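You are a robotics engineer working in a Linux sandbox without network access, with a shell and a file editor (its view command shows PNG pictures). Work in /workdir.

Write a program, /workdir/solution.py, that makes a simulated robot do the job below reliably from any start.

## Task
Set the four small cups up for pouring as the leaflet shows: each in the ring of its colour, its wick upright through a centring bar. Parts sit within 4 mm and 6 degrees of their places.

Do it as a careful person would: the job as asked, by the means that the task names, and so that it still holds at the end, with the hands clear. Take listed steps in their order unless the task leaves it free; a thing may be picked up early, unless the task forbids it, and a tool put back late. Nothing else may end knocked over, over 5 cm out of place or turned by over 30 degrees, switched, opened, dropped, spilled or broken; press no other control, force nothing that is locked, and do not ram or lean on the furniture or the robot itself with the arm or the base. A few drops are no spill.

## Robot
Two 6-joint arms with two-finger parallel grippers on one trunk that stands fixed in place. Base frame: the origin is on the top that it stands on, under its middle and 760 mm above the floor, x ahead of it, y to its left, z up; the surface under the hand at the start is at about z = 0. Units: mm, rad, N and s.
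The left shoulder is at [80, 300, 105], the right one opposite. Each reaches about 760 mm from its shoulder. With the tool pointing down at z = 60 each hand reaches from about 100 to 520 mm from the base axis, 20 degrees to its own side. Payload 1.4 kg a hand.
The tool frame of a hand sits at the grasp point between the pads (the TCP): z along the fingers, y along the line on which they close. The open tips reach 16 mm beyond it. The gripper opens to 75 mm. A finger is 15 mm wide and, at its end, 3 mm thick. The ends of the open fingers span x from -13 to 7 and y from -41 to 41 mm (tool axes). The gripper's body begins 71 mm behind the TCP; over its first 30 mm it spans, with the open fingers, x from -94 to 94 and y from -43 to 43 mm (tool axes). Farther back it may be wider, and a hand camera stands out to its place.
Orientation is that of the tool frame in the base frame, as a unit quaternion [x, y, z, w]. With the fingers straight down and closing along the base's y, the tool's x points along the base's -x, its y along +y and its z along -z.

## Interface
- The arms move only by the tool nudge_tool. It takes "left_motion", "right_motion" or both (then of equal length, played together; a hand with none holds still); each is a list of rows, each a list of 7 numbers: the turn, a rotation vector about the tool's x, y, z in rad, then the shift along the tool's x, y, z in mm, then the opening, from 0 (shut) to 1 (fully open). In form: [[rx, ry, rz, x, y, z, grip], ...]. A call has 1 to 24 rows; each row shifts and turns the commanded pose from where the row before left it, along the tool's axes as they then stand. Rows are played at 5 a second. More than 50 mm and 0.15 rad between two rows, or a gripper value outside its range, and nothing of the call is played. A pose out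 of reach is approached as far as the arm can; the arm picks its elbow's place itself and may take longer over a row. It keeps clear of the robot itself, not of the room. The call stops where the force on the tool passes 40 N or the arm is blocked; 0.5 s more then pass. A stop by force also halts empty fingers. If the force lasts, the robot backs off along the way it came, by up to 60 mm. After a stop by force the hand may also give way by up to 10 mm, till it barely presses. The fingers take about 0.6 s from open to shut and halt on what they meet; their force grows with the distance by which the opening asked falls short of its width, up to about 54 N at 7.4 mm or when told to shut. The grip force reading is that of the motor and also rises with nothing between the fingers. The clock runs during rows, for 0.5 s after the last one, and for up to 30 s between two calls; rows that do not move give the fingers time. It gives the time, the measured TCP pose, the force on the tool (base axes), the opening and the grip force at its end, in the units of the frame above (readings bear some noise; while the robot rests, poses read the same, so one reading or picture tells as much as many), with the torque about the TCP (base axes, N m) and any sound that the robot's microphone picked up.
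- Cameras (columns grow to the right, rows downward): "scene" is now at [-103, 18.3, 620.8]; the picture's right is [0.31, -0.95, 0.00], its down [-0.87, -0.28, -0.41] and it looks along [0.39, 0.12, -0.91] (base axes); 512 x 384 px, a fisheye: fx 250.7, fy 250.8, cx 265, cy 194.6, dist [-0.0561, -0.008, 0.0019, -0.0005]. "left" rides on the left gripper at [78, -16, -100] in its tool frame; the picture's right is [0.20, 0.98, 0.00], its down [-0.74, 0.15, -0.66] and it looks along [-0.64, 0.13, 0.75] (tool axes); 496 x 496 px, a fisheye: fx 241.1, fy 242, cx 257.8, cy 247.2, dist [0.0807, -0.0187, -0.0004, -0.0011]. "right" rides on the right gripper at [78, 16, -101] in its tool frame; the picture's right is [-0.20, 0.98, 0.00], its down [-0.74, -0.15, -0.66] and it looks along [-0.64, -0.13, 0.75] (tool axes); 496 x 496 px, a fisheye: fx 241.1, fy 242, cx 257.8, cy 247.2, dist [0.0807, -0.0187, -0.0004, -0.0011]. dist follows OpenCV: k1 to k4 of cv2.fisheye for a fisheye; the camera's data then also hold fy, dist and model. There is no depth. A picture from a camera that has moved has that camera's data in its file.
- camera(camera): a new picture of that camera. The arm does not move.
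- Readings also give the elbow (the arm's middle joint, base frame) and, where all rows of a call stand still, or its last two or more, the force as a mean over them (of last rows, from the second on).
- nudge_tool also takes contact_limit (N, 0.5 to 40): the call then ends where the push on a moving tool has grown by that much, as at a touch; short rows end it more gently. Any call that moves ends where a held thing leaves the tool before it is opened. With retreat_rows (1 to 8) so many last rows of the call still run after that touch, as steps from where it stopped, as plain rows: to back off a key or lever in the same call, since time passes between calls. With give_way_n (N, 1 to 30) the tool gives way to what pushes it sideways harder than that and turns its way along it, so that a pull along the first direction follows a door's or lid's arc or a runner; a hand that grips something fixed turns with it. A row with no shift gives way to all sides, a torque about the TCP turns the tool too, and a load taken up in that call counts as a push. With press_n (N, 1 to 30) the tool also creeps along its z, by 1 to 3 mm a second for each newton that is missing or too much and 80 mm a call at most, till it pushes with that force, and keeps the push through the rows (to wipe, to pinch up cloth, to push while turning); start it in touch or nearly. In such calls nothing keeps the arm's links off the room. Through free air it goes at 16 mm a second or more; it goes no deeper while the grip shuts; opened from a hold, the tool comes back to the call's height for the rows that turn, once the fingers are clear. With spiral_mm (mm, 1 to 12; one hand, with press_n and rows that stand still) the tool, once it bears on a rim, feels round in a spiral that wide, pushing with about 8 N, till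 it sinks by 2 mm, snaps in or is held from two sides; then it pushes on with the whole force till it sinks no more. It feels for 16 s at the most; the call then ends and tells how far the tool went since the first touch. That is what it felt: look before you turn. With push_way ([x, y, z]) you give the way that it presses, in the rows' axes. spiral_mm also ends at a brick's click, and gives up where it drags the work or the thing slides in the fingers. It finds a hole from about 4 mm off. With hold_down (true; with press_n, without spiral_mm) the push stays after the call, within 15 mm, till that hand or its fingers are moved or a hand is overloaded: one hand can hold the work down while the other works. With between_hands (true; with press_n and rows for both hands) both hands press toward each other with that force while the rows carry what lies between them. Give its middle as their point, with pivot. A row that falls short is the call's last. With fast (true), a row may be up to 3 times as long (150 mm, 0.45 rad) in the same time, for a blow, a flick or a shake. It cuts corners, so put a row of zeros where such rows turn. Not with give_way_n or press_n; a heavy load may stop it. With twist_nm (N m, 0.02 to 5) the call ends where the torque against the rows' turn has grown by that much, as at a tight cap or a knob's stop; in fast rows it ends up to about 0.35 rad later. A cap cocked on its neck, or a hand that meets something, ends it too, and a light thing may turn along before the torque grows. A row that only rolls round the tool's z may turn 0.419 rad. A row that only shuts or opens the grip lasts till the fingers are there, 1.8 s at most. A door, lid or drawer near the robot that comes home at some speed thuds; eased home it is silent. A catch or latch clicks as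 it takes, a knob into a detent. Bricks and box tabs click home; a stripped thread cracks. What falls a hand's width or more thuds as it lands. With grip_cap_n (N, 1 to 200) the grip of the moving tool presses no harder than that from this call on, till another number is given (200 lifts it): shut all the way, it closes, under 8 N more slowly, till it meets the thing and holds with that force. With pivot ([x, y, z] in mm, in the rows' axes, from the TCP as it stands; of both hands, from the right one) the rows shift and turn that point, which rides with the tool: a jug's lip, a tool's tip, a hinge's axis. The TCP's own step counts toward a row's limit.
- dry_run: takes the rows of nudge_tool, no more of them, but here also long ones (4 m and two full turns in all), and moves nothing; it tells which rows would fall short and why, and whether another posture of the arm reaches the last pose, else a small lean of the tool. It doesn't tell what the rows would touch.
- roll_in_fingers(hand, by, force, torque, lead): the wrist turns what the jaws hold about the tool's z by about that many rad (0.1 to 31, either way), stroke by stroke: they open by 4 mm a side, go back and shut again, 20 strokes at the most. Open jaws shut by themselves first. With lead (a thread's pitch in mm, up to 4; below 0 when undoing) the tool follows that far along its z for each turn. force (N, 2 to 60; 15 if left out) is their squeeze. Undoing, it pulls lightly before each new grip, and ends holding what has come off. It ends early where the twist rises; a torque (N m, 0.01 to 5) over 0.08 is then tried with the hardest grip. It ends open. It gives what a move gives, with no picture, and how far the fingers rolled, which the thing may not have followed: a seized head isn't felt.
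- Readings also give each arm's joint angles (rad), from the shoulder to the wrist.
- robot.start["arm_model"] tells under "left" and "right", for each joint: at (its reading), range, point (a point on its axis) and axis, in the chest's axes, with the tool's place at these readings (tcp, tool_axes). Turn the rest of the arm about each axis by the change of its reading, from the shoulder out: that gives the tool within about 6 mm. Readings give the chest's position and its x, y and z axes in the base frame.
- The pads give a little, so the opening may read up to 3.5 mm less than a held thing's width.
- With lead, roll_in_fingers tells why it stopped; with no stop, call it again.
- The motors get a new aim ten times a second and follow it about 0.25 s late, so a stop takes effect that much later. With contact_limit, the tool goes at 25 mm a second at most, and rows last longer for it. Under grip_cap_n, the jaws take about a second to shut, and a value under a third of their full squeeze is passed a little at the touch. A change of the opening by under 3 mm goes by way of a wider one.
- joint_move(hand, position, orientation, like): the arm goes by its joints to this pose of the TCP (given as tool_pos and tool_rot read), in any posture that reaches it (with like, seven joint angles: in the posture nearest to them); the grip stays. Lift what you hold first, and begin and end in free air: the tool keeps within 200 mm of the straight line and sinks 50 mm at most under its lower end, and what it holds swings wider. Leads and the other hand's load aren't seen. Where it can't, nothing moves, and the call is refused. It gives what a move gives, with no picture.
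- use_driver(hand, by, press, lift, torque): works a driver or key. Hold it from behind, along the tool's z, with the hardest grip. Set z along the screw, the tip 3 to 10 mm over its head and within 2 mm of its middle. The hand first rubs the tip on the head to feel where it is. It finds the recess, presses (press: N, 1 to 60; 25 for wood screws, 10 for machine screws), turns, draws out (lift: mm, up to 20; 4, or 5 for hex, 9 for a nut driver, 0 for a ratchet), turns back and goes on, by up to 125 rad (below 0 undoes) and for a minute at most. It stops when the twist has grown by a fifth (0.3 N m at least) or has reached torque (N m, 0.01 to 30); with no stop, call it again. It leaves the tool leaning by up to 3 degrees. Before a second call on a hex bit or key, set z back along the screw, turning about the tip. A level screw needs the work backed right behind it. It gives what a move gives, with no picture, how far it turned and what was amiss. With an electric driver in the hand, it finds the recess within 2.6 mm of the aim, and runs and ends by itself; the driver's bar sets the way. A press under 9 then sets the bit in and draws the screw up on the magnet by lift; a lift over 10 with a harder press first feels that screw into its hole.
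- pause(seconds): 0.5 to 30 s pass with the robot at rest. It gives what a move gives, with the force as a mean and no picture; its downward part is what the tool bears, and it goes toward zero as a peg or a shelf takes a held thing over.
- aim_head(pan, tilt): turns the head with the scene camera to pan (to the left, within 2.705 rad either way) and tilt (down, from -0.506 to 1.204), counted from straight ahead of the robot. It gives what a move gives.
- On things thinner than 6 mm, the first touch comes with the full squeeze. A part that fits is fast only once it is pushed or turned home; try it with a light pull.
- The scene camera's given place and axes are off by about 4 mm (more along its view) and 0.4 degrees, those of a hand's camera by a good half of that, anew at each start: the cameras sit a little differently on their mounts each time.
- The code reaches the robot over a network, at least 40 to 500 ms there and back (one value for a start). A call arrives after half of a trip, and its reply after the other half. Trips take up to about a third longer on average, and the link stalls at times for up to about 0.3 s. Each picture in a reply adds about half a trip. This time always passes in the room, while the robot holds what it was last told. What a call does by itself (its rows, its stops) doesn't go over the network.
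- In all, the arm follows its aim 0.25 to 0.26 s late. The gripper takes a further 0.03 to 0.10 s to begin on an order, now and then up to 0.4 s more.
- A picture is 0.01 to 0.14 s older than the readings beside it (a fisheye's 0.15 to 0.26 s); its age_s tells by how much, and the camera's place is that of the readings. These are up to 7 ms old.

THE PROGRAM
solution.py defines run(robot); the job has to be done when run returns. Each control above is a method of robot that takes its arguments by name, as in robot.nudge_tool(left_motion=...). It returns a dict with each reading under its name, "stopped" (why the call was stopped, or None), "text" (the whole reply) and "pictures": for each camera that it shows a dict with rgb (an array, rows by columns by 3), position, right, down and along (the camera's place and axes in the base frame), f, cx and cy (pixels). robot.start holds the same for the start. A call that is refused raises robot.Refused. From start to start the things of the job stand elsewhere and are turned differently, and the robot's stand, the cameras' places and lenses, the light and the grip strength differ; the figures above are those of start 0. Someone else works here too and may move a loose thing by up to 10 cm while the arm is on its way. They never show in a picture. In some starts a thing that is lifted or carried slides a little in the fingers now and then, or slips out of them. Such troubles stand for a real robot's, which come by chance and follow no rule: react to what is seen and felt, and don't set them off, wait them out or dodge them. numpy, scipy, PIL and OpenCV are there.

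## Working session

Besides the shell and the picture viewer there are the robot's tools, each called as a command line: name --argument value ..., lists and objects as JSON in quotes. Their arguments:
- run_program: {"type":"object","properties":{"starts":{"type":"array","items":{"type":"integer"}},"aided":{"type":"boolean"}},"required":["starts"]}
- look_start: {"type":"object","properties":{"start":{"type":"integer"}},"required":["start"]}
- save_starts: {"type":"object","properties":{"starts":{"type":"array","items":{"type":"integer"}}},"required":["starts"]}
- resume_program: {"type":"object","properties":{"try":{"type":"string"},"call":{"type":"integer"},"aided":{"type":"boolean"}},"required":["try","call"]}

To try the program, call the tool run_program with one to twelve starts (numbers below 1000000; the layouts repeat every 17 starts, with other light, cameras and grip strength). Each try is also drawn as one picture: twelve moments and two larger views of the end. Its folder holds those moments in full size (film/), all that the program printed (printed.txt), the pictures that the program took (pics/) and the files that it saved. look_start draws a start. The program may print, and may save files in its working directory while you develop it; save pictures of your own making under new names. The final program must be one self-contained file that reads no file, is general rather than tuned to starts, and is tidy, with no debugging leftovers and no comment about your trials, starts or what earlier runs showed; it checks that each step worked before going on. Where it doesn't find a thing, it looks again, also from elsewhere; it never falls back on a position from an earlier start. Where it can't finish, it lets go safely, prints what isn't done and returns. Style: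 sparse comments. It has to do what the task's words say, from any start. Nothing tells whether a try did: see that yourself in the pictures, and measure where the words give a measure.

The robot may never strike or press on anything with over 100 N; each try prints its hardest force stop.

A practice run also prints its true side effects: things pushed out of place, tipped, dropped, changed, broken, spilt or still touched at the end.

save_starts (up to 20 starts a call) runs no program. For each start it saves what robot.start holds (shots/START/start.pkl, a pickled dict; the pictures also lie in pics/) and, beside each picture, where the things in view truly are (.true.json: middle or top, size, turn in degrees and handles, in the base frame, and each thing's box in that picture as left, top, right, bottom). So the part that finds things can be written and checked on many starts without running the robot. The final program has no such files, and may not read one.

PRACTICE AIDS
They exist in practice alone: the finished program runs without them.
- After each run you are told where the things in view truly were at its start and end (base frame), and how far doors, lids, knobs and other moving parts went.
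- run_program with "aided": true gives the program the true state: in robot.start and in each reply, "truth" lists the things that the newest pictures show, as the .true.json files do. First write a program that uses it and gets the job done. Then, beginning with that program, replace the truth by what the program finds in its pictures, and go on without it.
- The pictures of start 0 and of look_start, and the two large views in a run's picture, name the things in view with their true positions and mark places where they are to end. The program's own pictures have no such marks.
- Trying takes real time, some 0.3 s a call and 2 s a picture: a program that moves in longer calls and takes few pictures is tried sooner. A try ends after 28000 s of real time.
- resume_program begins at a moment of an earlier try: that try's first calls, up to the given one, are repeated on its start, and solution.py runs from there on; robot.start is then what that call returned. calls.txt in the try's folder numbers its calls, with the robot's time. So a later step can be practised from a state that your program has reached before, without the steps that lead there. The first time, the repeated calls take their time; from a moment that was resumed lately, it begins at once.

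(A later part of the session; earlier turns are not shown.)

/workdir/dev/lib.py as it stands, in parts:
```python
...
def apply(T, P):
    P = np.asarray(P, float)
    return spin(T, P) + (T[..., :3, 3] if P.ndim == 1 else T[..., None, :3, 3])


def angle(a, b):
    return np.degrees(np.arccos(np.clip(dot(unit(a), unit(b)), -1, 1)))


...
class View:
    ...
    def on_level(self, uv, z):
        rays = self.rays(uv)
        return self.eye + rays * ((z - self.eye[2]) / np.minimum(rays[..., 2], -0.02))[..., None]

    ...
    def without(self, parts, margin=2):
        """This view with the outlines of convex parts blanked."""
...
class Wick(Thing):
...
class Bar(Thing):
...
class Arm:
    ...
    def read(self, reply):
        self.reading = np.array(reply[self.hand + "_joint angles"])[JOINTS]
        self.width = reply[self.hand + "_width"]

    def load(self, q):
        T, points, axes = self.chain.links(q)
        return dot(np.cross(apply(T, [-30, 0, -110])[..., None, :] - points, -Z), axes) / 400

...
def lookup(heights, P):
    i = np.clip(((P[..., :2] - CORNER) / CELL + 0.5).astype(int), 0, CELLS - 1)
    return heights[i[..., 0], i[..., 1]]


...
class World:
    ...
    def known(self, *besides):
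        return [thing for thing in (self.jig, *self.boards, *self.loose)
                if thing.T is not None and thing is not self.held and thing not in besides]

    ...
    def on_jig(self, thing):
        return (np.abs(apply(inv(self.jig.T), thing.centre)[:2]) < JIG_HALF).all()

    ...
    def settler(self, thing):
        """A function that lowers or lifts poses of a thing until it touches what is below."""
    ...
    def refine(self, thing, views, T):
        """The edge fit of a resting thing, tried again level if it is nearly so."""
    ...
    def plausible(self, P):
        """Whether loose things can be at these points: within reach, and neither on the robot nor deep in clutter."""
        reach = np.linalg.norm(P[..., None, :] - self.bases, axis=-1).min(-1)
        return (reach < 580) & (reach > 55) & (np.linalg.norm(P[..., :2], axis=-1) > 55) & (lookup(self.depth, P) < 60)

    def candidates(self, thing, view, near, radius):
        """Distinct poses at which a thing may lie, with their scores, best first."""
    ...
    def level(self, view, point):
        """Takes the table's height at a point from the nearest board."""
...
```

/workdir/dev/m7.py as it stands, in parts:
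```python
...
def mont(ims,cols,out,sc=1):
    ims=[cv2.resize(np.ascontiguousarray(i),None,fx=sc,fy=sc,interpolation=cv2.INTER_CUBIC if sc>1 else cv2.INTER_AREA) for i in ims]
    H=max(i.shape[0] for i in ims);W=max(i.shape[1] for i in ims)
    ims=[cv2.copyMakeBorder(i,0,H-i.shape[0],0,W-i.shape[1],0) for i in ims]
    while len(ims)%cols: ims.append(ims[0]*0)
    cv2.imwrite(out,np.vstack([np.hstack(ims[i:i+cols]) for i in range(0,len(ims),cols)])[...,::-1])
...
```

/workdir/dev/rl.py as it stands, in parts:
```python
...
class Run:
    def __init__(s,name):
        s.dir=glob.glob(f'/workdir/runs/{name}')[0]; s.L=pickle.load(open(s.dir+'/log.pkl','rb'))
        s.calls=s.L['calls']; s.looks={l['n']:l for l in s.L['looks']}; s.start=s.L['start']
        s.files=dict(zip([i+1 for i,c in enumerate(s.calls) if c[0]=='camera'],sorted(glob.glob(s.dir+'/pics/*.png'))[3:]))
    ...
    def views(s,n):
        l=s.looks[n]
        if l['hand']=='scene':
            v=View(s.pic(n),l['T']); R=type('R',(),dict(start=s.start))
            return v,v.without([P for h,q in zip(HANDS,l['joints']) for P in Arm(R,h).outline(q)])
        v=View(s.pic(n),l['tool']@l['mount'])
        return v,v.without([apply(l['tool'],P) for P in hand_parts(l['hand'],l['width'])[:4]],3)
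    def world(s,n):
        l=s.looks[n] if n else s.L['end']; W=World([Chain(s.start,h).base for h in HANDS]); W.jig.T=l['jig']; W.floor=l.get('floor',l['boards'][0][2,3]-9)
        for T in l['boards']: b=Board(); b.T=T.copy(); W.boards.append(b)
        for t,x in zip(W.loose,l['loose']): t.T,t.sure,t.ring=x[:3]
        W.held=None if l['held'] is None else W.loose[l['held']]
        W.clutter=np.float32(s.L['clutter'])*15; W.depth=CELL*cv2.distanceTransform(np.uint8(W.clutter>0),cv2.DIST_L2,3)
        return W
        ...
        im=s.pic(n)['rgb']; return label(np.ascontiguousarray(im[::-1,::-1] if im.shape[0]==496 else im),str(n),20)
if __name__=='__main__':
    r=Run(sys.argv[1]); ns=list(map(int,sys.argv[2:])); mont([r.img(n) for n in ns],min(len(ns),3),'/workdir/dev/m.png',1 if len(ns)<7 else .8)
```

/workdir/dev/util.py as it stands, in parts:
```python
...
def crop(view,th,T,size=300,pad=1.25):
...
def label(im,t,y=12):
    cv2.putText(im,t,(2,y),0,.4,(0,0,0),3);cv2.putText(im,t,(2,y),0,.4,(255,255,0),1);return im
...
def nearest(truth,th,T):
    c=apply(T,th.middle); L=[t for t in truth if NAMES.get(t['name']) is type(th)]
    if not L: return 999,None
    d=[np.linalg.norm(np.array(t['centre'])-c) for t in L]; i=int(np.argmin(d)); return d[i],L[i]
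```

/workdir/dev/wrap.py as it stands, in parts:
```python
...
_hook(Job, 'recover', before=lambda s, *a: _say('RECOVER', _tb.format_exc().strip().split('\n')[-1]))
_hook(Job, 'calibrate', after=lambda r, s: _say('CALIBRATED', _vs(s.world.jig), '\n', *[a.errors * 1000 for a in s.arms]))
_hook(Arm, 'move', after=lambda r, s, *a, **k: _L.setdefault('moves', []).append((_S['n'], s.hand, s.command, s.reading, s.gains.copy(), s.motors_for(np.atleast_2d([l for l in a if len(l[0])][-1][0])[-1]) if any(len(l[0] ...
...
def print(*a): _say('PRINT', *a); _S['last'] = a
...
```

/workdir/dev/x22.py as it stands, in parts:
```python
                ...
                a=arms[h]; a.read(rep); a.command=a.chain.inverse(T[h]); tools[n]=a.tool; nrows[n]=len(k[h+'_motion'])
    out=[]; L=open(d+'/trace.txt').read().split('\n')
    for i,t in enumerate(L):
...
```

run_program --starts '[102,104,105,106,108,109,111,112,113,115,116,117]' --aided true

```text
start 102: the program ran to its end; ended at 218 s after 64 calls; force stops 0; side effects: none; picture: runs/019_start102/film.png
truly, at the start (base frame, mm): pouring jig middle [256.0, 93.0, 14.0], turned -91.0 degrees; small casting cup middle [201.0, 283.0, 40.0], turned 160.0 degrees; wick centring bar middle [197.0, -121.0, 15.0], turned -139.0 degrees; small casting cup middle [207.0, 380.0, 40.0], turned 94.0 degrees; short waxed wick middle [280.0, -198.0, 52.0], turned -90.0 degrees; wick centring bar middle [340.0, -70.0, 15.0], turned -179.0 degrees; small casting cup middle [322.0, 265.0, 40.0], turned -161.0 degrees; short waxed wick middle [340.0, -198.0, 52.0], turned -90.0 degrees; wick centring bar middle [421.0, 75.0, 6.0], turned 63.0 degrees; small casting cup middle [477.0, 359.0, 35.0], turned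 -140.0 degrees; short waxed wick middle [400.0, -198.0, 52.0], turned -90.0 degrees; wick centring bar middle [420.0, -135.0, 15.0], turned 58.0 degrees; steel wax pitcher middle [413.0, -426.0, 48.0], turned 60.0 degrees; casting cup board middle [309.0, 345.0, 5.0], turned -96.0 degrees; left hot plate heat dial middle [523.0, -395.0, 43.0], turned to 210.0 degrees (shut 210.0, open 0.0); wick bar board middle [310.0, -140.0, 5.0], turned -90.0 degrees
truly, at the end (base frame, mm): pouring jig middle [256.0, 93.0, 14.0], turned -91.0 degrees; small casting cup middle [201.0, 283.0, 40.0], turned 160.0 degrees; short waxed wick middle [220.0, -198.0, 52.0], turned -90.0 degrees; wick centring bar middle [197.0, -121.0, 15.0], turned -139.0 degrees; small casting cup middle [207.0, 380.0, 40.0], turned 94.0 degrees; short waxed wick middle [280.0, -198.0, 52.0], turned -90.0 degrees; wick centring bar middle [340.0, -70.0, 15.0], turned -179.0 degrees; small casting cup middle [322.0, 265.0, 40.0], turned -161.0 degrees; short waxed wick middle [340.0, -198.0, 52.0], turned -90.0 degrees; wick centring bar middle [421.0, 75.0, 6.0], turned 63.0 degrees; small casting cup middle [477.0, 359.0, 35.0], turned -140.0 degrees; short waxed wick middle [400.0, -198.0, 52.0], turned -90.0 degrees; wick centring bar middle [420.0, -135.0, 15.0], turned 58.0 degrees; wick bar board middle [310.0, -140.0, 5.0], turned -90.0 degrees; steel wax pitcher middle [413.0, -426.0, 48.0], turned 60.0 degrees; left hot plate heat dial middle [523.0, -395.0, 43.0], turned to 210.0 degrees (shut 210.0, open 0.0)
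truly, parts that move: left hot plate heat dial turns from 210 (shut) to 0 (open) degrees: 210 at the start, 210 to 210 on the way, 210 at the end
not in place: orange cup, blue cup, green cup, pink cup, wick, wick, wick, wick, bar, bar, bar, bar

start 104: the program ran to its end; ended at 243 s after 68 calls; force stops 0; side effects: none; picture: runs/019_start104/film.png
truly, at the start (base frame, mm): pouring jig middle [237.0, 119.0, 14.0], turned -96.0 degrees; small casting cup middle [173.0, 321.0, 40.0], turned -33.0 degrees; short waxed wick middle [220.0, -198.0, 52.0], turned -90.0 degrees; wick centring bar middle [65.0, -103.0, 6.0], turned 67.0 degrees; small casting cup middle [193.0, 444.0, 40.0], turned 110.0 degrees; short waxed wick middle [280.0, -198.0, 52.0], turned -90.0 degrees; wick centring bar middle [202.0, -79.0, 15.0], turned 18.0 degrees; small casting cup middle [329.0, 369.0, 40.0], turned -50.0 degrees; short waxed wick middle [340.0, -198.0, 52.0], turned -90.0 degrees; wick centring bar middle [506.0, -221.0, 6.0], turned -24.0 degrees; small casting cup middle [474.0, 455.0, 25.0], turned -85.0 degrees; short waxed wick middle [400.0, -198.0, 52.0], turned -90.0 degrees; wick centring bar middle [430.0, -141.0, 15.0], turned -21.0 degrees; steel wax pitcher middle [413.0, -426.0, 48.0], turned 60.0 degrees; casting cup board middle [296.0, 377.0, 5.0], turned -87.0 degrees; left hot plate heat dial middle [523.0, -395.0, 43.0], turned to 210.0 degrees (shut 210.0, open 0.0)
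truly, at the end (base frame, mm): pouring jig middle [237.0, 119.0, 14.0], turned -96.0 degrees; small casting cup middle [173.0, 321.0, 40.0], turned -33.0 degrees; short waxed wick middle [220.0, -198.0, 52.0], turned -90.0 degrees; wick centring bar middle [65.0, -103.0, 6.0], turned 67.0 degrees; small casting cup middle [193.0, 444.0, 40.0], turned 110.0 degrees; short waxed wick middle [280.0, -198.0, 52.0], turned -90.0 degrees; wick centring bar middle [202.0, -79.0, 15.0], turned 18.0 degrees; small casting cup middle [329.0, 369.0, 40.0], turned -50.0 degrees; short waxed wick middle [340.0, -198.0, 52.0], turned -90.0 degrees; wick centring bar middle [506.0, -221.0, 6.0], turned -24.0 degrees; small casting cup middle [474.0, 455.0, 25.0], turned -85.0 degrees; short waxed wick middle [400.0, -198.0, 52.0], turned -90.0 degrees; wick centring bar middle [430.0, -141.0, 15.0], turned -21.0 degrees; craft stick middle [270.0, 585.0, 1.0], turned -92.0 degrees; craft stick middle [282.0, 574.0, 1.0], turned -91.0 degrees; craft stick middle [297.0, 591.0, 1.0], turned -90.0 degrees
truly, parts that move: left hot plate heat dial turns from 210 (shut) to 0 (open) degrees: 210 at the start, 210 to 210 on the way, 210 at the end; kitchen scale tare button slides from 0 (shut) to 2 (open) mm: -0 at the start, -0 to -0 on the way, -0 at the end
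not in place: orange cup, blue cup, green cup, pink cup, wick, wick, wick, wick, bar, bar, bar, bar

start 105: the program ran to its end; ended at 209 s after 62 calls; force stops 0; side effects: none; picture: runs/019_start105/film.png
truly, at the start (base frame, mm): pouring jig middle [274.0, 117.0, 14.0], turned -92.0 degrees; small casting cup middle [382.0, 301.0, 40.0], turned 169.0 degrees; short waxed wick middle [232.0, -180.0, 52.0], turned -88.0 degrees; wick centring bar middle [182.0, -124.0, 12.0], turned -23.0 degrees; small casting cup middle [491.0, 379.0, 25.0], turned -26.0 degrees; short waxed wick middle [292.0, -178.0, 52.0], turned -88.0 degrees; wick centring bar middle [450.0, -229.0, 11.0], turned 61.0 degrees; small casting cup middle [183.0, 464.0, 40.0], turned -157.0 degrees; short waxed wick middle [352.0, -176.0, 52.0], turned -88.0 degrees; wick centring bar middle [373.0, -265.0, 6.0], turned 45.0 degrees; small casting cup middle [334.0, 411.0, 40.0], turned -110.0 degrees; short waxed wick middle [412.0, -175.0, 52.0], turned -88.0 degrees; wick centring bar middle [428.0, -108.0, 15.0], turned 67.0 degrees; steel wax pitcher middle [413.0, -426.0, 48.0], turned 60.0 degrees; casting cup board middle [305.0, 378.0, 5.0], turned -92.0 degrees; left hot plate heat dial middle [523.0, -395.0, 43.0], turned to 210.0 degrees (shut 210.0, open 0.0)
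truly, at the end (base frame, mm): pouring jig middle [274.0, 117.0, 14.0], turned -92.0 degrees; small casting cup middle [382.0, 301.0, 40.0], turned 169.0 degrees; short waxed wick middle [232.0, -180.0, 52.0], turned -88.0 degrees; wick centring bar middle [182.0, -124.0, 12.0], turned -23.0 degrees; small casting cup middle [491.0, 379.0, 25.0], turned -26.0 degrees; short waxed wick middle [292.0, -178.0, 52.0], turned -88.0 degrees; wick centring bar middle [450.0, -229.0, 11.0], turned 61.0 degrees; small casting cup middle [183.0, 464.0, 40.0], turned -157.0 degrees; short waxed wick middle [352.0, -176.0, 52.0], turned -88.0 degrees; wick centring bar middle [373.0, -265.0, 6.0], turned 45.0 degrees; small casting cup middle [334.0, 411.0, 40.0], turned -110.0 degrees; short waxed wick middle [412.0, -175.0, 52.0], turned -88.0 degrees; wick centring bar middle [428.0, -108.0, 15.0], turned 67.0 degrees; steel wax pitcher middle [413.0, -426.0, 48.0], turned 60.0 degrees; trivet middle [250.0, -610.0, 9.0], turned -85.0 degrees; craft stick middle [270.0, 585.0, 1.0], turned -92.0 degrees
truly, parts that move: left hot plate heat dial turns from 210 (shut) to 0 (open) degrees: 210 at the start, 210 to 210 on the way, 210 at the end; kitchen scale tare button slides from 0 (shut) to 2 (open) mm: -0 at the start, -0 to -0 on the way, -0 at the end
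not in place: orange cup, blue cup, green cup, pink cup, wick, wick, wick, wick, bar, bar, bar, bar

start 106: the program ran to its end; ended at 237 s after 65 calls; force stops 0; side effects: none; picture: runs/019_start106/film.png
truly, at the start (base frame, mm): pouring jig middle [241.0, -212.0, 14.0], turned -87.0 degrees; small casting cup middle [212.0, 12.0, 40.0], turned 38.0 degrees; short waxed wick middle [220.0, -498.0, 52.0], turned -90.0 degrees; wick centring bar middle [68.0, -514.0, 6.0], turned -56.0 degrees; small casting cup middle [244.0, 146.0, 40.0], turned 76.0 degrees; short waxed wick middle [280.0, -498.0, 52.0], turned -90.0 degrees; wick centring bar middle [174.0, -461.0, 13.0], turned 4.0 degrees; small casting cup middle [459.0, 78.0, 36.0], turned 29.0 degrees; short waxed wick middle [340.0, -498.0, 52.0], turned -90.0 degrees; wick centring bar middle [323.0, -554.0, 8.0], turned -7.0 degrees; small casting cup middle [407.0, 234.0, 26.0], turned -4.0 degrees; wick centring bar middle [494.0, -504.0, 6.0], turned -55.0 degrees; craft stick middle [382.0, 265.0, 1.0], turned -66.0 degrees; craft stick middle [337.0, 297.0, 1.0], turned -81.0 degrees; craft stick middle [312.0, 269.0, 1.0], turned -88.0 degrees; craft stick middle [297.0, 291.0, 1.0], turned -90.0 degrees
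truly, at the end (base frame, mm): pouring jig middle [241.0, -212.0, 14.0], turned -87.0 degrees; small casting cup middle [212.0, 12.0, 40.0], turned 38.0 degrees; short waxed wick middle [220.0, -498.0, 52.0], turned -90.0 degrees; wick centring bar middle [68.0, -514.0, 6.0], turned -56.0 degrees; small casting cup middle [244.0, 146.0, 40.0], turned 76.0 degrees; short waxed wick middle [280.0, -498.0, 52.0], turned -90.0 degrees; wick centring bar middle [174.0, -461.0, 13.0], turned 4.0 degrees; small casting cup middle [459.0, 78.0, 36.0], turned 29.0 degrees; short waxed wick middle [340.0, -498.0, 52.0], turned -90.0 degrees; wick centring bar middle [323.0, -554.0, 8.0], turned -7.0 degrees; small casting cup middle [407.0, 234.0, 26.0], turned -4.0 degrees; short waxed wick middle [400.0, -498.0, 52.0], turned -90.0 degrees; wick centring bar middle [494.0, -504.0, 6.0], turned -55.0 degrees; casting cup board middle [310.0, 70.0, 5.0], turned -90.0 degrees; craft stick middle [312.0, 269.0, 1.0], turned -88.0 degrees; craft stick middle [282.0, 274.0, 1.0], turned -91.0 degrees
truly, parts that move: kitchen scale tare button slides from 0 (shut) to 2 (open) mm: -0 at the start, -0 to -0 on the way, -0 at the end
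not in place: orange cup, blue cup, green cup, pink cup, wick, wick, wick, wick, bar, bar, bar, bar

start 108: the program ran to its end; ended at 236 s after 66 calls; force stops 0; side effects: none; picture: runs/019_start108/film.png
truly, at the start (base frame, mm): pouring jig middle [216.0, -165.0, 14.0], turned -84.0 degrees; small casting cup middle [427.0, 56.0, 40.0], turned 173.0 degrees; short waxed wick middle [216.0, -490.0, 52.0], turned -91.0 degrees; wick centring bar middle [27.0, -463.0, 6.0], turned 101.0 degrees; small casting cup middle [146.0, -7.0, 25.0], turned -82.0 degrees; short waxed wick middle [276.0, -492.0, 52.0], turned -91.0 degrees; wick centring bar middle [328.0, -412.0, 15.0], turned -13.0 degrees; small casting cup middle [264.0, 135.0, 40.0], turned 144.0 degrees; short waxed wick middle [336.0, -493.0, 52.0], turned -91.0 degrees; wick centring bar middle [510.0, -418.0, 6.0], turned 153.0 degrees; small casting cup middle [415.0, 147.0, 40.0], turned -77.0 degrees; wick centring bar middle [405.0, -415.0, 15.0], turned -82.0 degrees; craft stick middle [382.0, 265.0, 1.0], turned -66.0 degrees; craft stick middle [337.0, 297.0, 1.0], turned -81.0 degrees; craft stick middle [312.0, 269.0, 1.0], turned -88.0 degrees; craft stick middle [297.0, 291.0, 1.0], turned -90.0 degrees
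truly, at the end (base frame, mm): pouring jig middle [216.0, -165.0, 14.0], turned -84.0 degrees; small casting cup middle [427.0, 56.0, 40.0], turned 173.0 degrees; short waxed wick middle [216.0, -490.0, 52.0], turned -91.0 degrees; wick centring bar middle [27.0, -463.0, 6.0], turned 101.0 degrees; small casting cup middle [146.0, -7.0, 25.0], turned -82.0 degrees; short waxed wick middle [276.0, -492.0, 52.0], turned -91.0 degrees; wick centring bar middle [328.0, -412.0, 15.0], turned -13.0 degrees; small casting cup middle [264.0, 135.0, 40.0], turned 144.0 degrees; short waxed wick middle [336.0, -493.0, 52.0], turned -91.0 degrees; wick centring bar middle [510.0, -418.0, 6.0], turned 153.0 degrees; small casting cup middle [415.0, 147.0, 40.0], turned -77.0 degrees; short waxed wick middle [396.0, -495.0, 52.0], turned -91.0 degrees; wick centring bar middle [405.0, -415.0, 15.0], turned -82.0 degrees; kitchen scale middle [50.0, 630.0, 9.0], turned -90.0 degrees; kitchen scale tare button middle [-36.0, 575.0, 19.0], slid to -0.0 (shut 0.0, open 2.0); wick bar board middle [307.0, -435.0, 5.0], turned -91.0 degrees
truly, parts that move: kitchen scale tare button slides from 0 (shut) to 2 (open) mm: -0 at the start, -0 to -0 on the way, -0 at the end
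not in place: orange cup, blue cup, green cup, pink cup, wick, wick, wick, wick, bar, bar, bar, bar

start 109: the program ran to its end; ended at 220 s after 66 calls; force stops 0; side effects: none; picture: runs/019_start109/film.png
truly, at the start (base frame, mm): pouring jig middle [268.0, -169.0, 14.0], turned -87.0 degrees; small casting cup middle [273.0, 65.0, 40.0], turned -82.0 degrees; short waxed wick middle [220.0, -498.0, 52.0], turned -90.0 degrees; wick centring bar middle [39.0, -496.0, 6.0], turned -46.0 degrees; small casting cup middle [187.0, 207.0, 25.0], turned 174.0 degrees; short waxed wick middle [280.0, -498.0, 52.0], turned -90.0 degrees; wick centring bar middle [177.0, -420.0, 14.0], turned -148.0 degrees; small casting cup middle [389.0, -10.0, 40.0], turned 65.0 degrees; wick centring bar middle [395.0, -415.0, 15.0], turned 143.0 degrees; small casting cup middle [366.0, 131.0, 40.0], turned 171.0 degrees; wick centring bar middle [489.0, -443.0, 6.0], turned 136.0 degrees; craft stick middle [382.0, 265.0, 1.0], turned -66.0 degrees; craft stick middle [337.0, 297.0, 1.0], turned -81.0 degrees; craft stick middle [312.0, 269.0, 1.0], turned -88.0 degrees; craft stick middle [297.0, 291.0, 1.0], turned -90.0 degrees; steel wax pitcher middle [527.0, 306.0, 48.0], turned 10.0 degrees
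truly, at the end (base frame, mm): pouring jig middle [268.0, -169.0, 14.0], turned -87.0 degrees; small casting cup middle [273.0, 65.0, 40.0], turned -82.0 degrees; short waxed wick middle [220.0, -498.0, 52.0], turned -90.0 degrees; small casting cup middle [187.0, 207.0, 25.0], turned 174.0 degrees; short waxed wick middle [280.0, -498.0, 52.0], turned -90.0 degrees; wick centring bar middle [177.0, -420.0, 14.0], turned -148.0 degrees; small casting cup middle [389.0, -10.0, 40.0], turned 65.0 degrees; short waxed wick middle [340.0, -498.0, 52.0], turned -90.0 degrees; wick centring bar middle [395.0, -415.0, 15.0], turned 143.0 degrees; small casting cup middle [366.0, 131.0, 40.0], turned 171.0 degrees; short waxed wick middle [400.0, -498.0, 52.0], turned -90.0 degrees; wick centring bar middle [489.0, -443.0, 6.0], turned 136.0 degrees; kitchen scale middle [50.0, 630.0, 9.0], turned -90.0 degrees; kitchen scale tare button middle [-36.0, 575.0, 19.0], slid to -0.0 (shut 0.0, open 2.0); wick bar board middle [310.0, -440.0, 5.0], turned -90.0 degrees; casting cup board middle [288.0, 53.0, 5.0], turned -89.0 degrees
truly, parts that move: kitchen scale tare button slides from 0 (shut) to 2 (open) mm: -0 at the start, -0 to -0 on the way, -0 at the end
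not in place: orange cup, blue cup, green cup, pink cup, wick, wick, wick, wick, bar, bar, bar, bar

start 111: the program ran to its end; ended at 244 s after 64 calls; force stops 0; side effects: none; picture: runs/019_start111/film.png
truly, at the start (base frame, mm): pouring jig middle [260.0, -174.0, 14.0], turned -96.0 degrees; small casting cup middle [172.0, -9.0, 40.0], turned -85.0 degrees; short waxed wick middle [220.0, -498.0, 52.0], turned -90.0 degrees; wick centring bar middle [81.0, -547.0, 6.0], turned 76.0 degrees; small casting cup middle [222.0, 118.0, 40.0], turned -95.0 degrees; short waxed wick middle [280.0, -498.0, 52.0], turned -90.0 degrees; wick centring bar middle [387.0, -461.0, 15.0], turned -179.0 degrees; small casting cup middle [380.0, 42.0, 40.0], turned -32.0 degrees; wick centring bar middle [438.0, -365.0, 15.0], turned 83.0 degrees; small casting cup middle [329.0, 215.0, 25.0], turned -156.0 degrees; wick centring bar middle [490.0, -552.0, 6.0], turned 4.0 degrees; craft stick middle [382.0, 265.0, 1.0], turned -66.0 degrees; craft stick middle [337.0, 297.0, 1.0], turned -81.0 degrees; craft stick middle [312.0, 269.0, 1.0], turned -88.0 degrees; craft stick middle [297.0, 291.0, 1.0], turned -90.0 degrees; steel wax pitcher middle [527.0, 306.0, 48.0], turned 10.0 degrees
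truly, at the end (base frame, mm): pouring jig middle [260.0, -174.0, 14.0], turned -96.0 degrees; small casting cup middle [172.0, -9.0, 40.0], turned -85.0 degrees; short waxed wick middle [220.0, -498.0, 52.0], turned -90.0 degrees; wick centring bar middle [81.0, -547.0, 6.0], turned 76.0 degrees; small casting cup middle [222.0, 118.0, 40.0], turned -95.0 degrees; short waxed wick middle [280.0, -498.0, 52.0], turned -90.0 degrees; wick centring bar middle [387.0, -461.0, 15.0], turned -179.0 degrees; small casting cup middle [380.0, 42.0, 40.0], turned -32.0 degrees; short waxed wick middle [340.0, -498.0, 52.0], turned -90.0 degrees; wick centring bar middle [438.0, -365.0, 15.0], turned 83.0 degrees; small casting cup middle [329.0, 215.0, 25.0], turned -156.0 degrees; wick centring bar middle [490.0, -552.0, 6.0], turned 4.0 degrees; kitchen scale middle [50.0, 630.0, 9.0], turned -90.0 degrees; kitchen scale tare button middle [-36.0, 575.0, 19.0], slid to -0.0 (shut 0.0, open 2.0); wick bar board middle [310.0, -440.0, 5.0], turned -90.0 degrees; sponge middle [25.0, -830.0, 16.0]
truly, parts that move: kitchen scale tare button slides from 0 (shut) to 2 (open) mm: -0 at the start, -0 to -0 on the way, -0 at the end
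not in place: orange cup, blue cup, green cup, pink cup, wick, wick, wick, wick, bar, bar, bar, bar

start 112: the program ran to its end; ended at 227 s after 68 calls; force stops 0; side effects: none; picture: runs/019_start112/film.png
truly, at the start (base frame, mm): pouring jig middle [219.0, 129.0, 14.0], turned -105.0 degrees; small casting cup middle [252.0, 347.0, 40.0], turned 101.0 degrees; short waxed wick middle [220.0, -198.0, 52.0], turned -90.0 degrees; wick centring bar middle [189.0, -130.0, 15.0], turned 175.0 degrees; small casting cup middle [241.0, 461.0, 40.0], turned 21.0 degrees; short waxed wick middle [280.0, -198.0, 52.0], turned -90.0 degrees; wick centring bar middle [306.0, -127.0, 15.0], turned -95.0 degrees; small casting cup middle [393.0, 298.0, 40.0], turned 2.0 degrees; short waxed wick middle [340.0, -198.0, 52.0], turned -90.0 degrees; wick centring bar middle [385.0, -257.0, 8.0], turned 162.0 degrees; small casting cup middle [426.0, 456.0, 40.0], turned 15.0 degrees; short waxed wick middle [400.0, -198.0, 52.0], turned -90.0 degrees; wick centring bar middle [457.0, -53.0, 8.0], turned -86.0 degrees; steel wax pitcher middle [413.0, -426.0, 48.0], turned 60.0 degrees; casting cup board middle [309.0, 366.0, 5.0], turned -90.0 degrees; left hot plate heat dial middle [523.0, -395.0, 43.0], turned to 210.0 degrees (shut 210.0, open 0.0)
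truly, at the end (base frame, mm): pouring jig middle [219.0, 129.0, 14.0], turned -105.0 degrees; small casting cup middle [252.0, 347.0, 40.0], turned 101.0 degrees; short waxed wick middle [220.0, -198.0, 52.0], turned -90.0 degrees; wick centring bar middle [189.0, -130.0, 15.0], turned 175.0 degrees; small casting cup middle [241.0, 461.0, 40.0], turned 21.0 degrees; short waxed wick middle [280.0, -198.0, 52.0], turned -90.0 degrees; wick centring bar middle [306.0, -127.0, 15.0], turned -95.0 degrees; small casting cup middle [393.0, 298.0, 40.0], turned 2.0 degrees; short waxed wick middle [340.0, -198.0, 52.0], turned -90.0 degrees; wick centring bar middle [385.0, -257.0, 8.0], turned 162.0 degrees; small casting cup middle [426.0, 456.0, 40.0], turned 15.0 degrees; short waxed wick middle [400.0, -198.0, 52.0], turned -90.0 degrees; wick centring bar middle [457.0, -53.0, 8.0], turned -86.0 degrees; steel wax pitcher middle [413.0, -426.0, 48.0], turned 60.0 degrees; left hot plate heat dial middle [523.0, -395.0, 43.0], turned to 210.0 degrees (shut 210.0, open 0.0); trivet middle [250.0, -610.0, 9.0], turned -85.0 degrees
truly, parts that move: left hot plate heat dial turns from 210 (shut) to 0 (open) degrees: 210 at the start, 210 to 210 on the way, 210 at the end; kitchen scale tare button slides from 0 (shut) to 2 (open) mm: -0 at the start, -0 to -0 on the way, -0 at the end
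not in place: orange cup, blue cup, green cup, pink cup, wick, wick, wick, wick, bar, bar, bar, bar

start 113: the program ran to its end; ended at 267 s after 70 calls; force stops 0; side effects: none; picture: runs/019_start113/film.png
truly, at the start (base frame, mm): pouring jig middle [247.0, 119.0, 14.0], turned -80.0 degrees; small casting cup middle [267.0, 293.0, 40.0], turned -85.0 degrees; short waxed wick middle [219.0, -196.0, 52.0], turned -87.0 degrees; wick centring bar middle [74.0, -117.0, 6.0], turned -88.0 degrees; small casting cup middle [193.0, 421.0, 40.0], turned 127.0 degrees; short waxed wick middle [278.0, -193.0, 52.0], turned -87.0 degrees; wick centring bar middle [273.0, -95.0, 15.0], turned -92.0 degrees; small casting cup middle [489.0, 363.0, 25.0], turned -91.0 degrees; short waxed wick middle [338.0, -189.0, 52.0], turned -87.0 degrees; wick centring bar middle [333.0, -91.0, 15.0], turned -85.0 degrees; small casting cup middle [367.0, 526.0, 25.0], turned 13.0 degrees; short waxed wick middle [398.0, -186.0, 52.0], turned -87.0 degrees; wick centring bar middle [414.0, -106.0, 15.0], turned 6.0 degrees; steel wax pitcher middle [413.0, -426.0, 48.0], turned 60.0 degrees; casting cup board middle [310.0, 370.0, 5.0], turned -90.0 degrees; left hot plate heat dial middle [523.0, -395.0, 43.0], turned to 210.0 degrees (shut 210.0, open 0.0)
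truly, at the end (base frame, mm): pouring jig middle [247.0, 119.0, 14.0], turned -80.0 degrees; small casting cup middle [267.0, 293.0, 40.0], turned -85.0 degrees; short waxed wick middle [219.0, -196.0, 52.0], turned -87.0 degrees; wick centring bar middle [74.0, -117.0, 6.0], turned -88.0 degrees; small casting cup middle [193.0, 421.0, 40.0], turned 127.0 degrees; short waxed wick middle [278.0, -193.0, 52.0], turned -87.0 degrees; wick centring bar middle [273.0, -95.0, 15.0], turned -92.0 degrees; small casting cup middle [489.0, 363.0, 25.0], turned -91.0 degrees; short waxed wick middle [338.0, -189.0, 52.0], turned -87.0 degrees; wick centring bar middle [333.0, -91.0, 15.0], turned -85.0 degrees; small casting cup middle [367.0, 526.0, 25.0], turned 13.0 degrees; short waxed wick middle [398.0, -186.0, 52.0], turned -87.0 degrees; wick centring bar middle [414.0, -106.0, 15.0], turned 6.0 degrees; steel wax pitcher middle [413.0, -426.0, 48.0], turned 60.0 degrees; trivet middle [250.0, -610.0, 9.0], turned -85.0 degrees; wick bar board middle [305.0, -133.0, 5.0], turned -87.0 degrees
truly, parts that move: left hot plate heat dial turns from 210 (shut) to 0 (open) degrees: 210 at the start, 210 to 210 on the way, 210 at the end; kitchen scale tare button slides from 0 (shut) to 2 (open) mm: -0 at the start, -0 to -0 on the way, -0 at the end
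not in place: orange cup, blue cup, green cup, pink cup, wick, wick, wick, wick, bar, bar, bar, bar

start 115: the program ran to its end; ended at 236 s after 72 calls; force stops 0; side effects: none; picture: runs/019_start115/film.png
truly, at the start (base frame, mm): pouring jig middle [223.0, 109.0, 14.0], turned -116.0 degrees; small casting cup middle [301.0, 330.0, 40.0], turned 167.0 degrees; short waxed wick middle [220.0, -198.0, 52.0], turned -90.0 degrees; wick centring bar middle [44.0, -153.0, 6.0], turned 1.0 degrees; small casting cup middle [185.0, 447.0, 40.0], turned 28.0 degrees; short waxed wick middle [280.0, -198.0, 52.0], turned -90.0 degrees; wick centring bar middle [344.0, -238.0, 15.0], turned 174.0 degrees; small casting cup middle [161.0, 291.0, 36.0], turned 162.0 degrees; short waxed wick middle [340.0, -198.0, 52.0], turned -90.0 degrees; wick centring bar middle [437.0, -85.0, 15.0], turned -82.0 degrees; small casting cup middle [492.0, 439.0, 25.0], turned 100.0 degrees; short waxed wick middle [400.0, -198.0, 52.0], turned -90.0 degrees; wick centring bar middle [500.0, -153.0, 6.0], turned -121.0 degrees; steel wax pitcher middle [413.0, -426.0, 48.0], turned 60.0 degrees; casting cup board middle [310.0, 370.0, 5.0], turned -90.0 degrees; left hot plate heat dial middle [523.0, -395.0, 43.0], turned to 210.0 degrees (shut 210.0, open 0.0)
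truly, at the end (base frame, mm): pouring jig middle [223.0, 109.0, 14.0], turned -116.0 degrees; small casting cup middle [301.0, 330.0, 40.0], turned 167.0 degrees; wick centring bar middle [44.0, -153.0, 6.0], turned 1.0 degrees; small casting cup middle [185.0, 447.0, 40.0], turned 28.0 degrees; wick centring bar middle [344.0, -238.0, 15.0], turned 174.0 degrees; small casting cup middle [161.0, 291.0, 36.0], turned 162.0 degrees; wick centring bar middle [437.0, -85.0, 15.0], turned -82.0 degrees; small casting cup middle [492.0, 439.0, 25.0], turned 100.0 degrees; wick centring bar middle [500.0, -153.0, 6.0], turned -121.0 degrees; sponge middle [25.0, -530.0, 16.0]; candle snuffer middle [58.0, -670.0, 15.0], turned 174.0 degrees; trivet middle [250.0, -610.0, 9.0], turned -85.0 degrees; wick bar board middle [310.0, -140.0, 5.0], turned -90.0 degrees; casting cup board middle [310.0, 370.0, 5.0], turned -90.0 degrees; wicking leaflet middle [589.0, 139.0, 133.0], turned -85.0 degrees; steel wax pitcher middle [399.0, -637.0, 48.0], turned 30.0 degrees
truly, parts that move: left hot plate heat dial turns from 210 (shut) to 0 (open) degrees: 210 at the start, 210 to 210 on the way, 210 at the end; kitchen scale tare button slides from 0 (shut) to 2 (open) mm: -0 at the start, -0 to -0 on the way, -0 at the end
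not in place: orange cup, blue cup, green cup, pink cup, wick, wick, wick, wick, bar, bar, bar, bar

start 116: the program ran to its end; ended at 268 s after 75 calls; force stops 0; side effects: none; picture: runs/019_start116/film.png
truly, at the start (base frame, mm): pouring jig middle [230.0, 107.0, 14.0], turned -106.0 degrees; small casting cup middle [237.0, 299.0, 40.0], turned 35.0 degrees; short waxed wick middle [221.0, -187.0, 52.0], turned -94.0 degrees; wick centring bar middle [43.0, -122.0, 6.0], turned 82.0 degrees; small casting cup middle [230.0, 429.0, 40.0], turned 78.0 degrees; short waxed wick middle [281.0, -191.0, 52.0], turned -94.0 degrees; wick centring bar middle [263.0, -83.0, 15.0], turned 142.0 degrees; small casting cup middle [493.0, 431.0, 25.0], turned -87.0 degrees; short waxed wick middle [341.0, -195.0, 52.0], turned -94.0 degrees; wick centring bar middle [437.0, -97.0, 15.0], turned 148.0 degrees; small casting cup middle [328.0, 519.0, 25.0], turned -6.0 degrees; short waxed wick middle [401.0, -198.0, 52.0], turned -94.0 degrees; wick centring bar middle [490.0, -224.0, 6.0], turned -4.0 degrees; steel wax pitcher middle [413.0, -426.0, 48.0], turned 60.0 degrees; casting cup board middle [307.0, 364.0, 5.0], turned -89.0 degrees; left hot plate heat dial middle [523.0, -395.0, 43.0], turned to 210.0 degrees (shut 210.0, open 0.0)
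truly, at the end (base frame, mm): pouring jig middle [230.0, 107.0, 14.0], turned -106.0 degrees; small casting cup middle [237.0, 299.0, 40.0], turned 35.0 degrees; short waxed wick middle [221.0, -187.0, 52.0], turned -94.0 degrees; wick centring bar middle [43.0, -122.0, 6.0], turned 82.0 degrees; small casting cup middle [230.0, 429.0, 40.0], turned 78.0 degrees; short waxed wick middle [281.0, -191.0, 52.0], turned -94.0 degrees; wick centring bar middle [263.0, -83.0, 15.0], turned 142.0 degrees; small casting cup middle [493.0, 431.0, 25.0], turned -87.0 degrees; short waxed wick middle [341.0, -195.0, 52.0], turned -94.0 degrees; wick centring bar middle [437.0, -97.0, 15.0], turned 148.0 degrees; small casting cup middle [328.0, 519.0, 25.0], turned -6.0 degrees; short waxed wick middle [401.0, -198.0, 52.0], turned -94.0 degrees; wick centring bar middle [490.0, -224.0, 6.0], turned -4.0 degrees; wick bar board middle [315.0, -135.0, 5.0], turned -94.0 degrees; casting cup board middle [307.0, 364.0, 5.0], turned -89.0 degrees; kitchen scale tare button middle [-36.0, 875.0, 19.0], slid to -0.0 (shut 0.0, open 2.0)
truly, parts that move: left hot plate heat dial turns from 210 (shut) to 0 (open) degrees: 210 at the start, 210 to 210 on the way, 210 at the end; kitchen scale tare button slides from 0 (shut) to 2 (open) mm: -0 at the start, -0 to -0 on the way, -0 at the end
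not in place: orange cup, blue cup, green cup, pink cup, wick, wick, wick, wick, bar, bar, bar, bar

start 117: the program ran to its end; ended at 204 s after 63 calls; force stops 0; side effects: none; picture: runs/019_start117/film.png
truly, at the start (base frame, mm): pouring jig middle [251.0, -151.0, 14.0], turned -89.0 degrees; small casting cup middle [143.0, 96.0, 25.0], turned -82.0 degrees; short waxed wick middle [218.0, -507.0, 52.0], turned -89.0 degrees; wick centring bar middle [96.0, -463.0, 6.0], turned -167.0 degrees; small casting cup middle [143.0, 1.0, 25.0], turned 85.0 degrees; short waxed wick middle [278.0, -505.0, 52.0], turned -89.0 degrees; wick centring bar middle [439.0, -450.0, 14.0], turned 0.0 degrees; small casting cup middle [406.0, 18.0, 40.0], turned -57.0 degrees; short waxed wick middle [338.0, -504.0, 52.0], turned -89.0 degrees; wick centring bar middle [356.0, -393.0, 15.0], turned 48.0 degrees; small casting cup middle [414.0, 147.0, 40.0], turned 174.0 degrees; short waxed wick middle [398.0, -503.0, 52.0], turned -89.0 degrees; wick centring bar middle [391.0, -258.0, 6.0], turned -86.0 degrees; craft stick middle [382.0, 265.0, 1.0], turned -66.0 degrees; craft stick middle [337.0, 297.0, 1.0], turned -81.0 degrees; craft stick middle [312.0, 269.0, 1.0], turned -88.0 degrees
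truly, at the end (base frame, mm): pouring jig middle [251.0, -151.0, 14.0], turned -89.0 degrees; small casting cup middle [143.0, 96.0, 25.0], turned -82.0 degrees; short waxed wick middle [218.0, -507.0, 52.0], turned -89.0 degrees; wick centring bar middle [96.0, -463.0, 6.0], turned -167.0 degrees; small casting cup middle [143.0, 1.0, 25.0], turned 85.0 degrees; short waxed wick middle [278.0, -505.0, 52.0], turned -89.0 degrees; wick centring bar middle [439.0, -450.0, 14.0], turned 0.0 degrees; small casting cup middle [406.0, 18.0, 40.0], turned -57.0 degrees; short waxed wick middle [338.0, -504.0, 52.0], turned -89.0 degrees; wick centring bar middle [356.0, -393.0, 15.0], turned 48.0 degrees; short waxed wick middle [398.0, -503.0, 52.0], turned -89.0 degrees; wick centring bar middle [391.0, -258.0, 6.0], turned -86.0 degrees; wick bar board middle [307.0, -447.0, 5.0], turned -89.0 degrees; sponge middle [25.0, -830.0, 16.0]; casting cup board middle [332.0, 70.0, 5.0], turned -92.0 degrees; steel wax pitcher middle [413.0, -726.0, 48.0], turned 60.0 degrees
truly, parts that move: kitchen scale tare button slides from 0 (shut) to 2 (open) mm: -0 at the start, -0 to -0 on the way, -0 at the end
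not in place: orange cup, blue cup, green cup, pink cup, wick, wick, wick, wick, bar, bar, bar, bar
```

```bash
cd /workdir/dev
cat > x42.py <<'E'
from rl import *
def all_truth(r):
    L=[]
    for l in r.looks.values():
        for t in l['truth'] or []:
            if not any(t['name']==u['name'] and np.linalg.norm(np.subtract(t['centre'],u['centre']))<8 for u in L): L.append(t)
    return L
if __name__=='__main__':
  for d in sorted(glob.glob('/workdir/runs/'+sys.argv[1])):
    r=Run(os.path.basename(d)); L=all_truth(r); F=r.L['found']; s=''
    cal=[int(l[1:4]) for l in open(d+'/trace.txt') if 'CALIBRATED' in l][0]
    for th,(T,sure,ring) in zip(r.world(0).loose,F['loose']):
        if not sure: s+=' '+th.name[0]+':none'; continue
        e,t=nearest(L,th,T)
        if e>28 or abs(angle(T[:3,2],Z)-t['tilt'])>25: s+=f" {th.name[:3]}:{apply(T,th.middle).round()} e{e:.0f} t{angle(T[:3,2],Z):.0f}/{t['tilt']}"
    print(d[-3:],'looks',sum(cal<n<=r.L['found_n'] for n in r.looks),'boards',len(F['boards']),s,open(d+'/trace.txt').read().split('\n')[-2][-25:][:14])
E
python x42.py '019*'
```

```text
102 looks 1 boards 2  wic:[178. -48.  -1.] e165 t96/0 ND cpu 61.9683
104 looks 3 boards 2  wic:[513.   6.   0.] e239 t95/0 bar:[534. -50.  14.] e139 t15/0 END cpu 75.909
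105 looks 3 boards 2  wic:[ 404. -407.   43.] e232 t25/0 209] END cpu 7
106 looks 2 boards 2  wic:[ 410. -694.   37.] e197 t1/0 wic:[ 447. -381.    9.] e133 t95/0 bar:[ 512. -312.   -1.] e193 t180/0 bar:[ 286. -199.   53.] e288 t150/16 END cpu 70.892
108 looks 2 boards 2  bar:[ 273. -173.   42.] e247 t168/0 235] END cpu 6
109 looks 2 boards 2  wic:[ 394. -707.   40.] e210 t1/0 wic:[ 263. -514.   13.] e45 t90/0 wic:[ 535. -623.    6.] e190 t100/0 bar:[ 571. -347.    9.] e126 t90/0 220] END cpu 6
111 looks 2 boards 2  wic:[ 409. -716.   42.] e218 t22/0 wic:[ 461. -367.    9.] e151 t95/0 bar:[ 537. -358.   11.] e99 t85/0 END cpu 67.751
112 looks 4 boards 2  wic:[481. -50.   1.] e176 t101/0 wic:[ 411. -413.   38.] e215 t20/0 END cpu 77.068
113 looks 4 boards 2  gre:[470. 389.  23.] e32 t87/83 pin:[341. 547.  22.] e33 t82/84 wic:[ 360. -173.   45.] e28 t2/0 wic:[ 433. -155.   46.] e47 t30/0 266] END cpu 7
115 looks 5 boards 2  pin:[472. 459.  30.] e28 t81/83 bar:[ 518. -133.   -4.] e29 t0/0 bar:[302.  80.  44.] e215 t13/0 END cpu 75.515
116 looks 3 boards 2  bar:[ 537. -111.   17.] e101 t96/0 268] END cpu 7
117 looks 2 boards 2  wic:[ 372. -708.   40.] e207 t1/0 wic:[ 306. -191.   39.] e315 t98/0 wic:[ 153. -539.    4.] e86 t99/0 bar:[ 405. -462.   23.] e38 t21/18 bar:[ 557. -309.    5.] e174 t9/0 204] END cpu 6
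```

```bash
cd /workdir/dev; cat > x43.py <<'E'
"""candidate bench on explore pictures"""
from x42 import *
from multiprocessing import Pool
def job(name):
    r=Run(name); L=all_truth(r); out=[]
    cal=[int(l[1:4]) for l in open(r.dir+'/trace.txt') if 'CALIBRATED' in l][0]
    for n in [n for n in r.looks if n>cal]:
        W=r.world(n); v=r.views(n)[1]
        for t in W.wicks+W.bars: t.T,t.sure=None,False
        W.level(v,v.on_level(v.middle,0)); vv=v.without([o.outline for o in W.known() if o.sure])
        for th in (W.wicks[0],W.bars[0]):
            for k,(T,score) in enumerate(W.candidates(th,vv,v.eye,450)[:10]):
                if score<.3: continue
                f=W.refine(th,[vv],T); c=apply(f.T,th.middle); e,t=nearest(L,th,f.T)
                out.append(dict(run=name,n=n,kind=th.name,k=k,score=score,after=th.score(vv,f.T[None])[0],sup=f.support,seen=f.seen,T=f.T,T0=T,c=c,dist=np.linalg.norm(c-v.eye),slant=angle(v.eye-c,Z),
                  tilt=angle(f.T[:3,2],Z),e=e,true=t,ok=bool(W.plausible(c)),drop=(W.settler(th)(f.T)-f.T)[2,3],clutter=lookup(W.clutter,c),depth=lookup(W.depth,c),onjig=W.on_jig(type('t',(),dict(centre=c))),floor=W.floor))
    return out
if __name__=='__main__':
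    R=sum(Pool(2).map(job,[os.path.basename(d) for d in sorted(glob.glob('/workdir/runs/'+sys.argv[1]))],1),[]); pickle.dump(R,open('cand.pkl','wb')); print(len(R))
E
time python x43.py '019*'
```

```text
2473
real	5m43.028s
user	10m23.301s
sys	0m27.093s
```

```bash
cd /workdir/dev; cat > x44.py <<'E'
from x42 import *
R=pickle.load(open('cand.pkl','rb'))
for x in R: x['tp']=x['e']<32 and abs(x['tilt']-x['true']['tilt'])<12; x['near']=x['e']<45
if __name__=='__main__':
  for kind in ('wick','bar'):
    C=[x for x in R if x['kind']==kind and x['ok'] and x['seen']>.5]
    for nm,S in (('TP',[x for x in C if x['tp']]),('FP up',[x for x in C if not x['near'] and x['tilt']<8]),('FP other',[x for x in C if not x['near'] and x['tilt']>=8]),('near',[x for x in C if x['near'] and not x['tp']])):
        P=[5,25,50,75] if nm=='TP' else [50,90,98,100]
        print(kind,nm,len(S),*[f"{k} {np.percentile([x[k] for x in S],P)}" for k in ('score','after','sup')])
    for lo,hi in ((0,250),(250,300),(300,350),(350,400),(400,600)):
        S=[x for x in C if x['tp'] and lo<x['dist']<hi]; F=[x for x in C if not x['near'] and lo<x['dist']<hi]
        if S: print('   ',lo,len(S),'TP',*[np.percentile([x[k] for x in S],[10,50]) for k in ('score','sup')],'FP',len(F),*[np.percentile([x[k] for x in F],[90,100]) for k in ('score','sup')])
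  F=sorted([x for x in R if x['ok'] and x['seen']>.5 and not x['near']],key=lambda x:-x['sup']-x['score']*.7)
  ims=[]; runs={}
  for kind in ('wick','bar'):
    done=[]
    for x in [x for x in F if x['kind']==kind]:
        if any(y['run']==x['run'] and np.linalg.norm(x['c']-y['c'])<25 for y in done): continue
        done.append(x); r=runs.setdefault(x['run'],Run(x['run']))
        ims.append(label(label(crop(r.views(x['n'])[1],Wick() if kind=='wick' else Bar(),x['T'],150,1.5),f"{x['score']:.2f} {x['sup']:.2f} t{x['tilt']:.0f} d{x['dist']:.0f}"),f"{x['c'][0]:.0f},{x['c'][1]:.0f} cl{x['clutter']:.0f}",145))
        if len(done)==14: break
  mont(ims,7,'/workdir/dev/m.png',1)
E
rm -f m.png; python x44.py
```

```text
wick TP 247 score [0.83 0.89 0.95 0.99] after [0.73 0.83 0.91 0.97] sup [0.54 0.63 0.68 0.72]
wick FP up 232 score [0.87 0.94 0.99 1.02] after [0.75 0.84 0.89 0.93] sup [0.53 0.66 0.72 0.76]
wick FP other 701 score [0.91 0.98 1.01 1.04] after [0.81 0.93 1.   1.04] sup [0.56 0.66 0.72 0.9 ]
wick near 14 score [0.88 0.93 0.93 0.94] after [0.81 0.92 0.93 0.93] sup [0.59 0.67 0.69 0.7 ]
    0 117 TP [0.88 0.98] [0.56 0.69] FP 147 [0.98 1.03] [0.62 0.73]
    250 65 TP [0.85 0.94] [0.6  0.68] FP 105 [0.99 1.03] [0.63 0.69]
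    300 40 TP [0.83 0.92] [0.57 0.65] FP 110 [0.98 1.03] [0.66 0.72]
    350 12 TP [0.78 0.9 ] [0.57 0.69] FP 191 [0.97 1.03] [0.67 0.8 ]
    400 13 TP [0.81 0.87] [0.58 0.69] FP 380 [0.97 1.04] [0.67 0.9 ]
bar TP 271 score [0.58 0.86 0.98 1.06] after [0.43 0.8  0.96 1.06] sup [0.33 0.53 0.62 0.67]
bar FP up 236 score [0.68 0.77 0.84 0.93] after [0.46 0.65 0.71 0.77] sup [0.31 0.41 0.47 0.53]
bar FP other 360 score [0.67 0.77 0.83 0.96] after [0.51 0.69 0.77 0.87] sup [0.32 0.47 0.55 0.63]
bar near 387 score [0.76 0.94 1.05 1.12] after [0.7  0.87 1.01 1.11] sup [0.41 0.52 0.58 0.78]
    0 33 TP [0.68 1.05] [0.55 0.67] FP 74 [0.65 0.73] [0.24 0.35]
    250 55 TP [0.57 1.04] [0.41 0.63] FP 70 [0.71 0.78] [0.3  0.36]
    300 67 TP [0.78 1.03] [0.46 0.64] FP 68 [0.73 0.79] [0.39 0.55]
    350 47 TP [0.66 0.98] [0.44 0.6 ] FP 97 [0.75 0.84] [0.41 0.57]
    400 69 TP [0.67 0.88] [0.39 0.57] FP 287 [0.79 0.96] [0.47 0.63]
```

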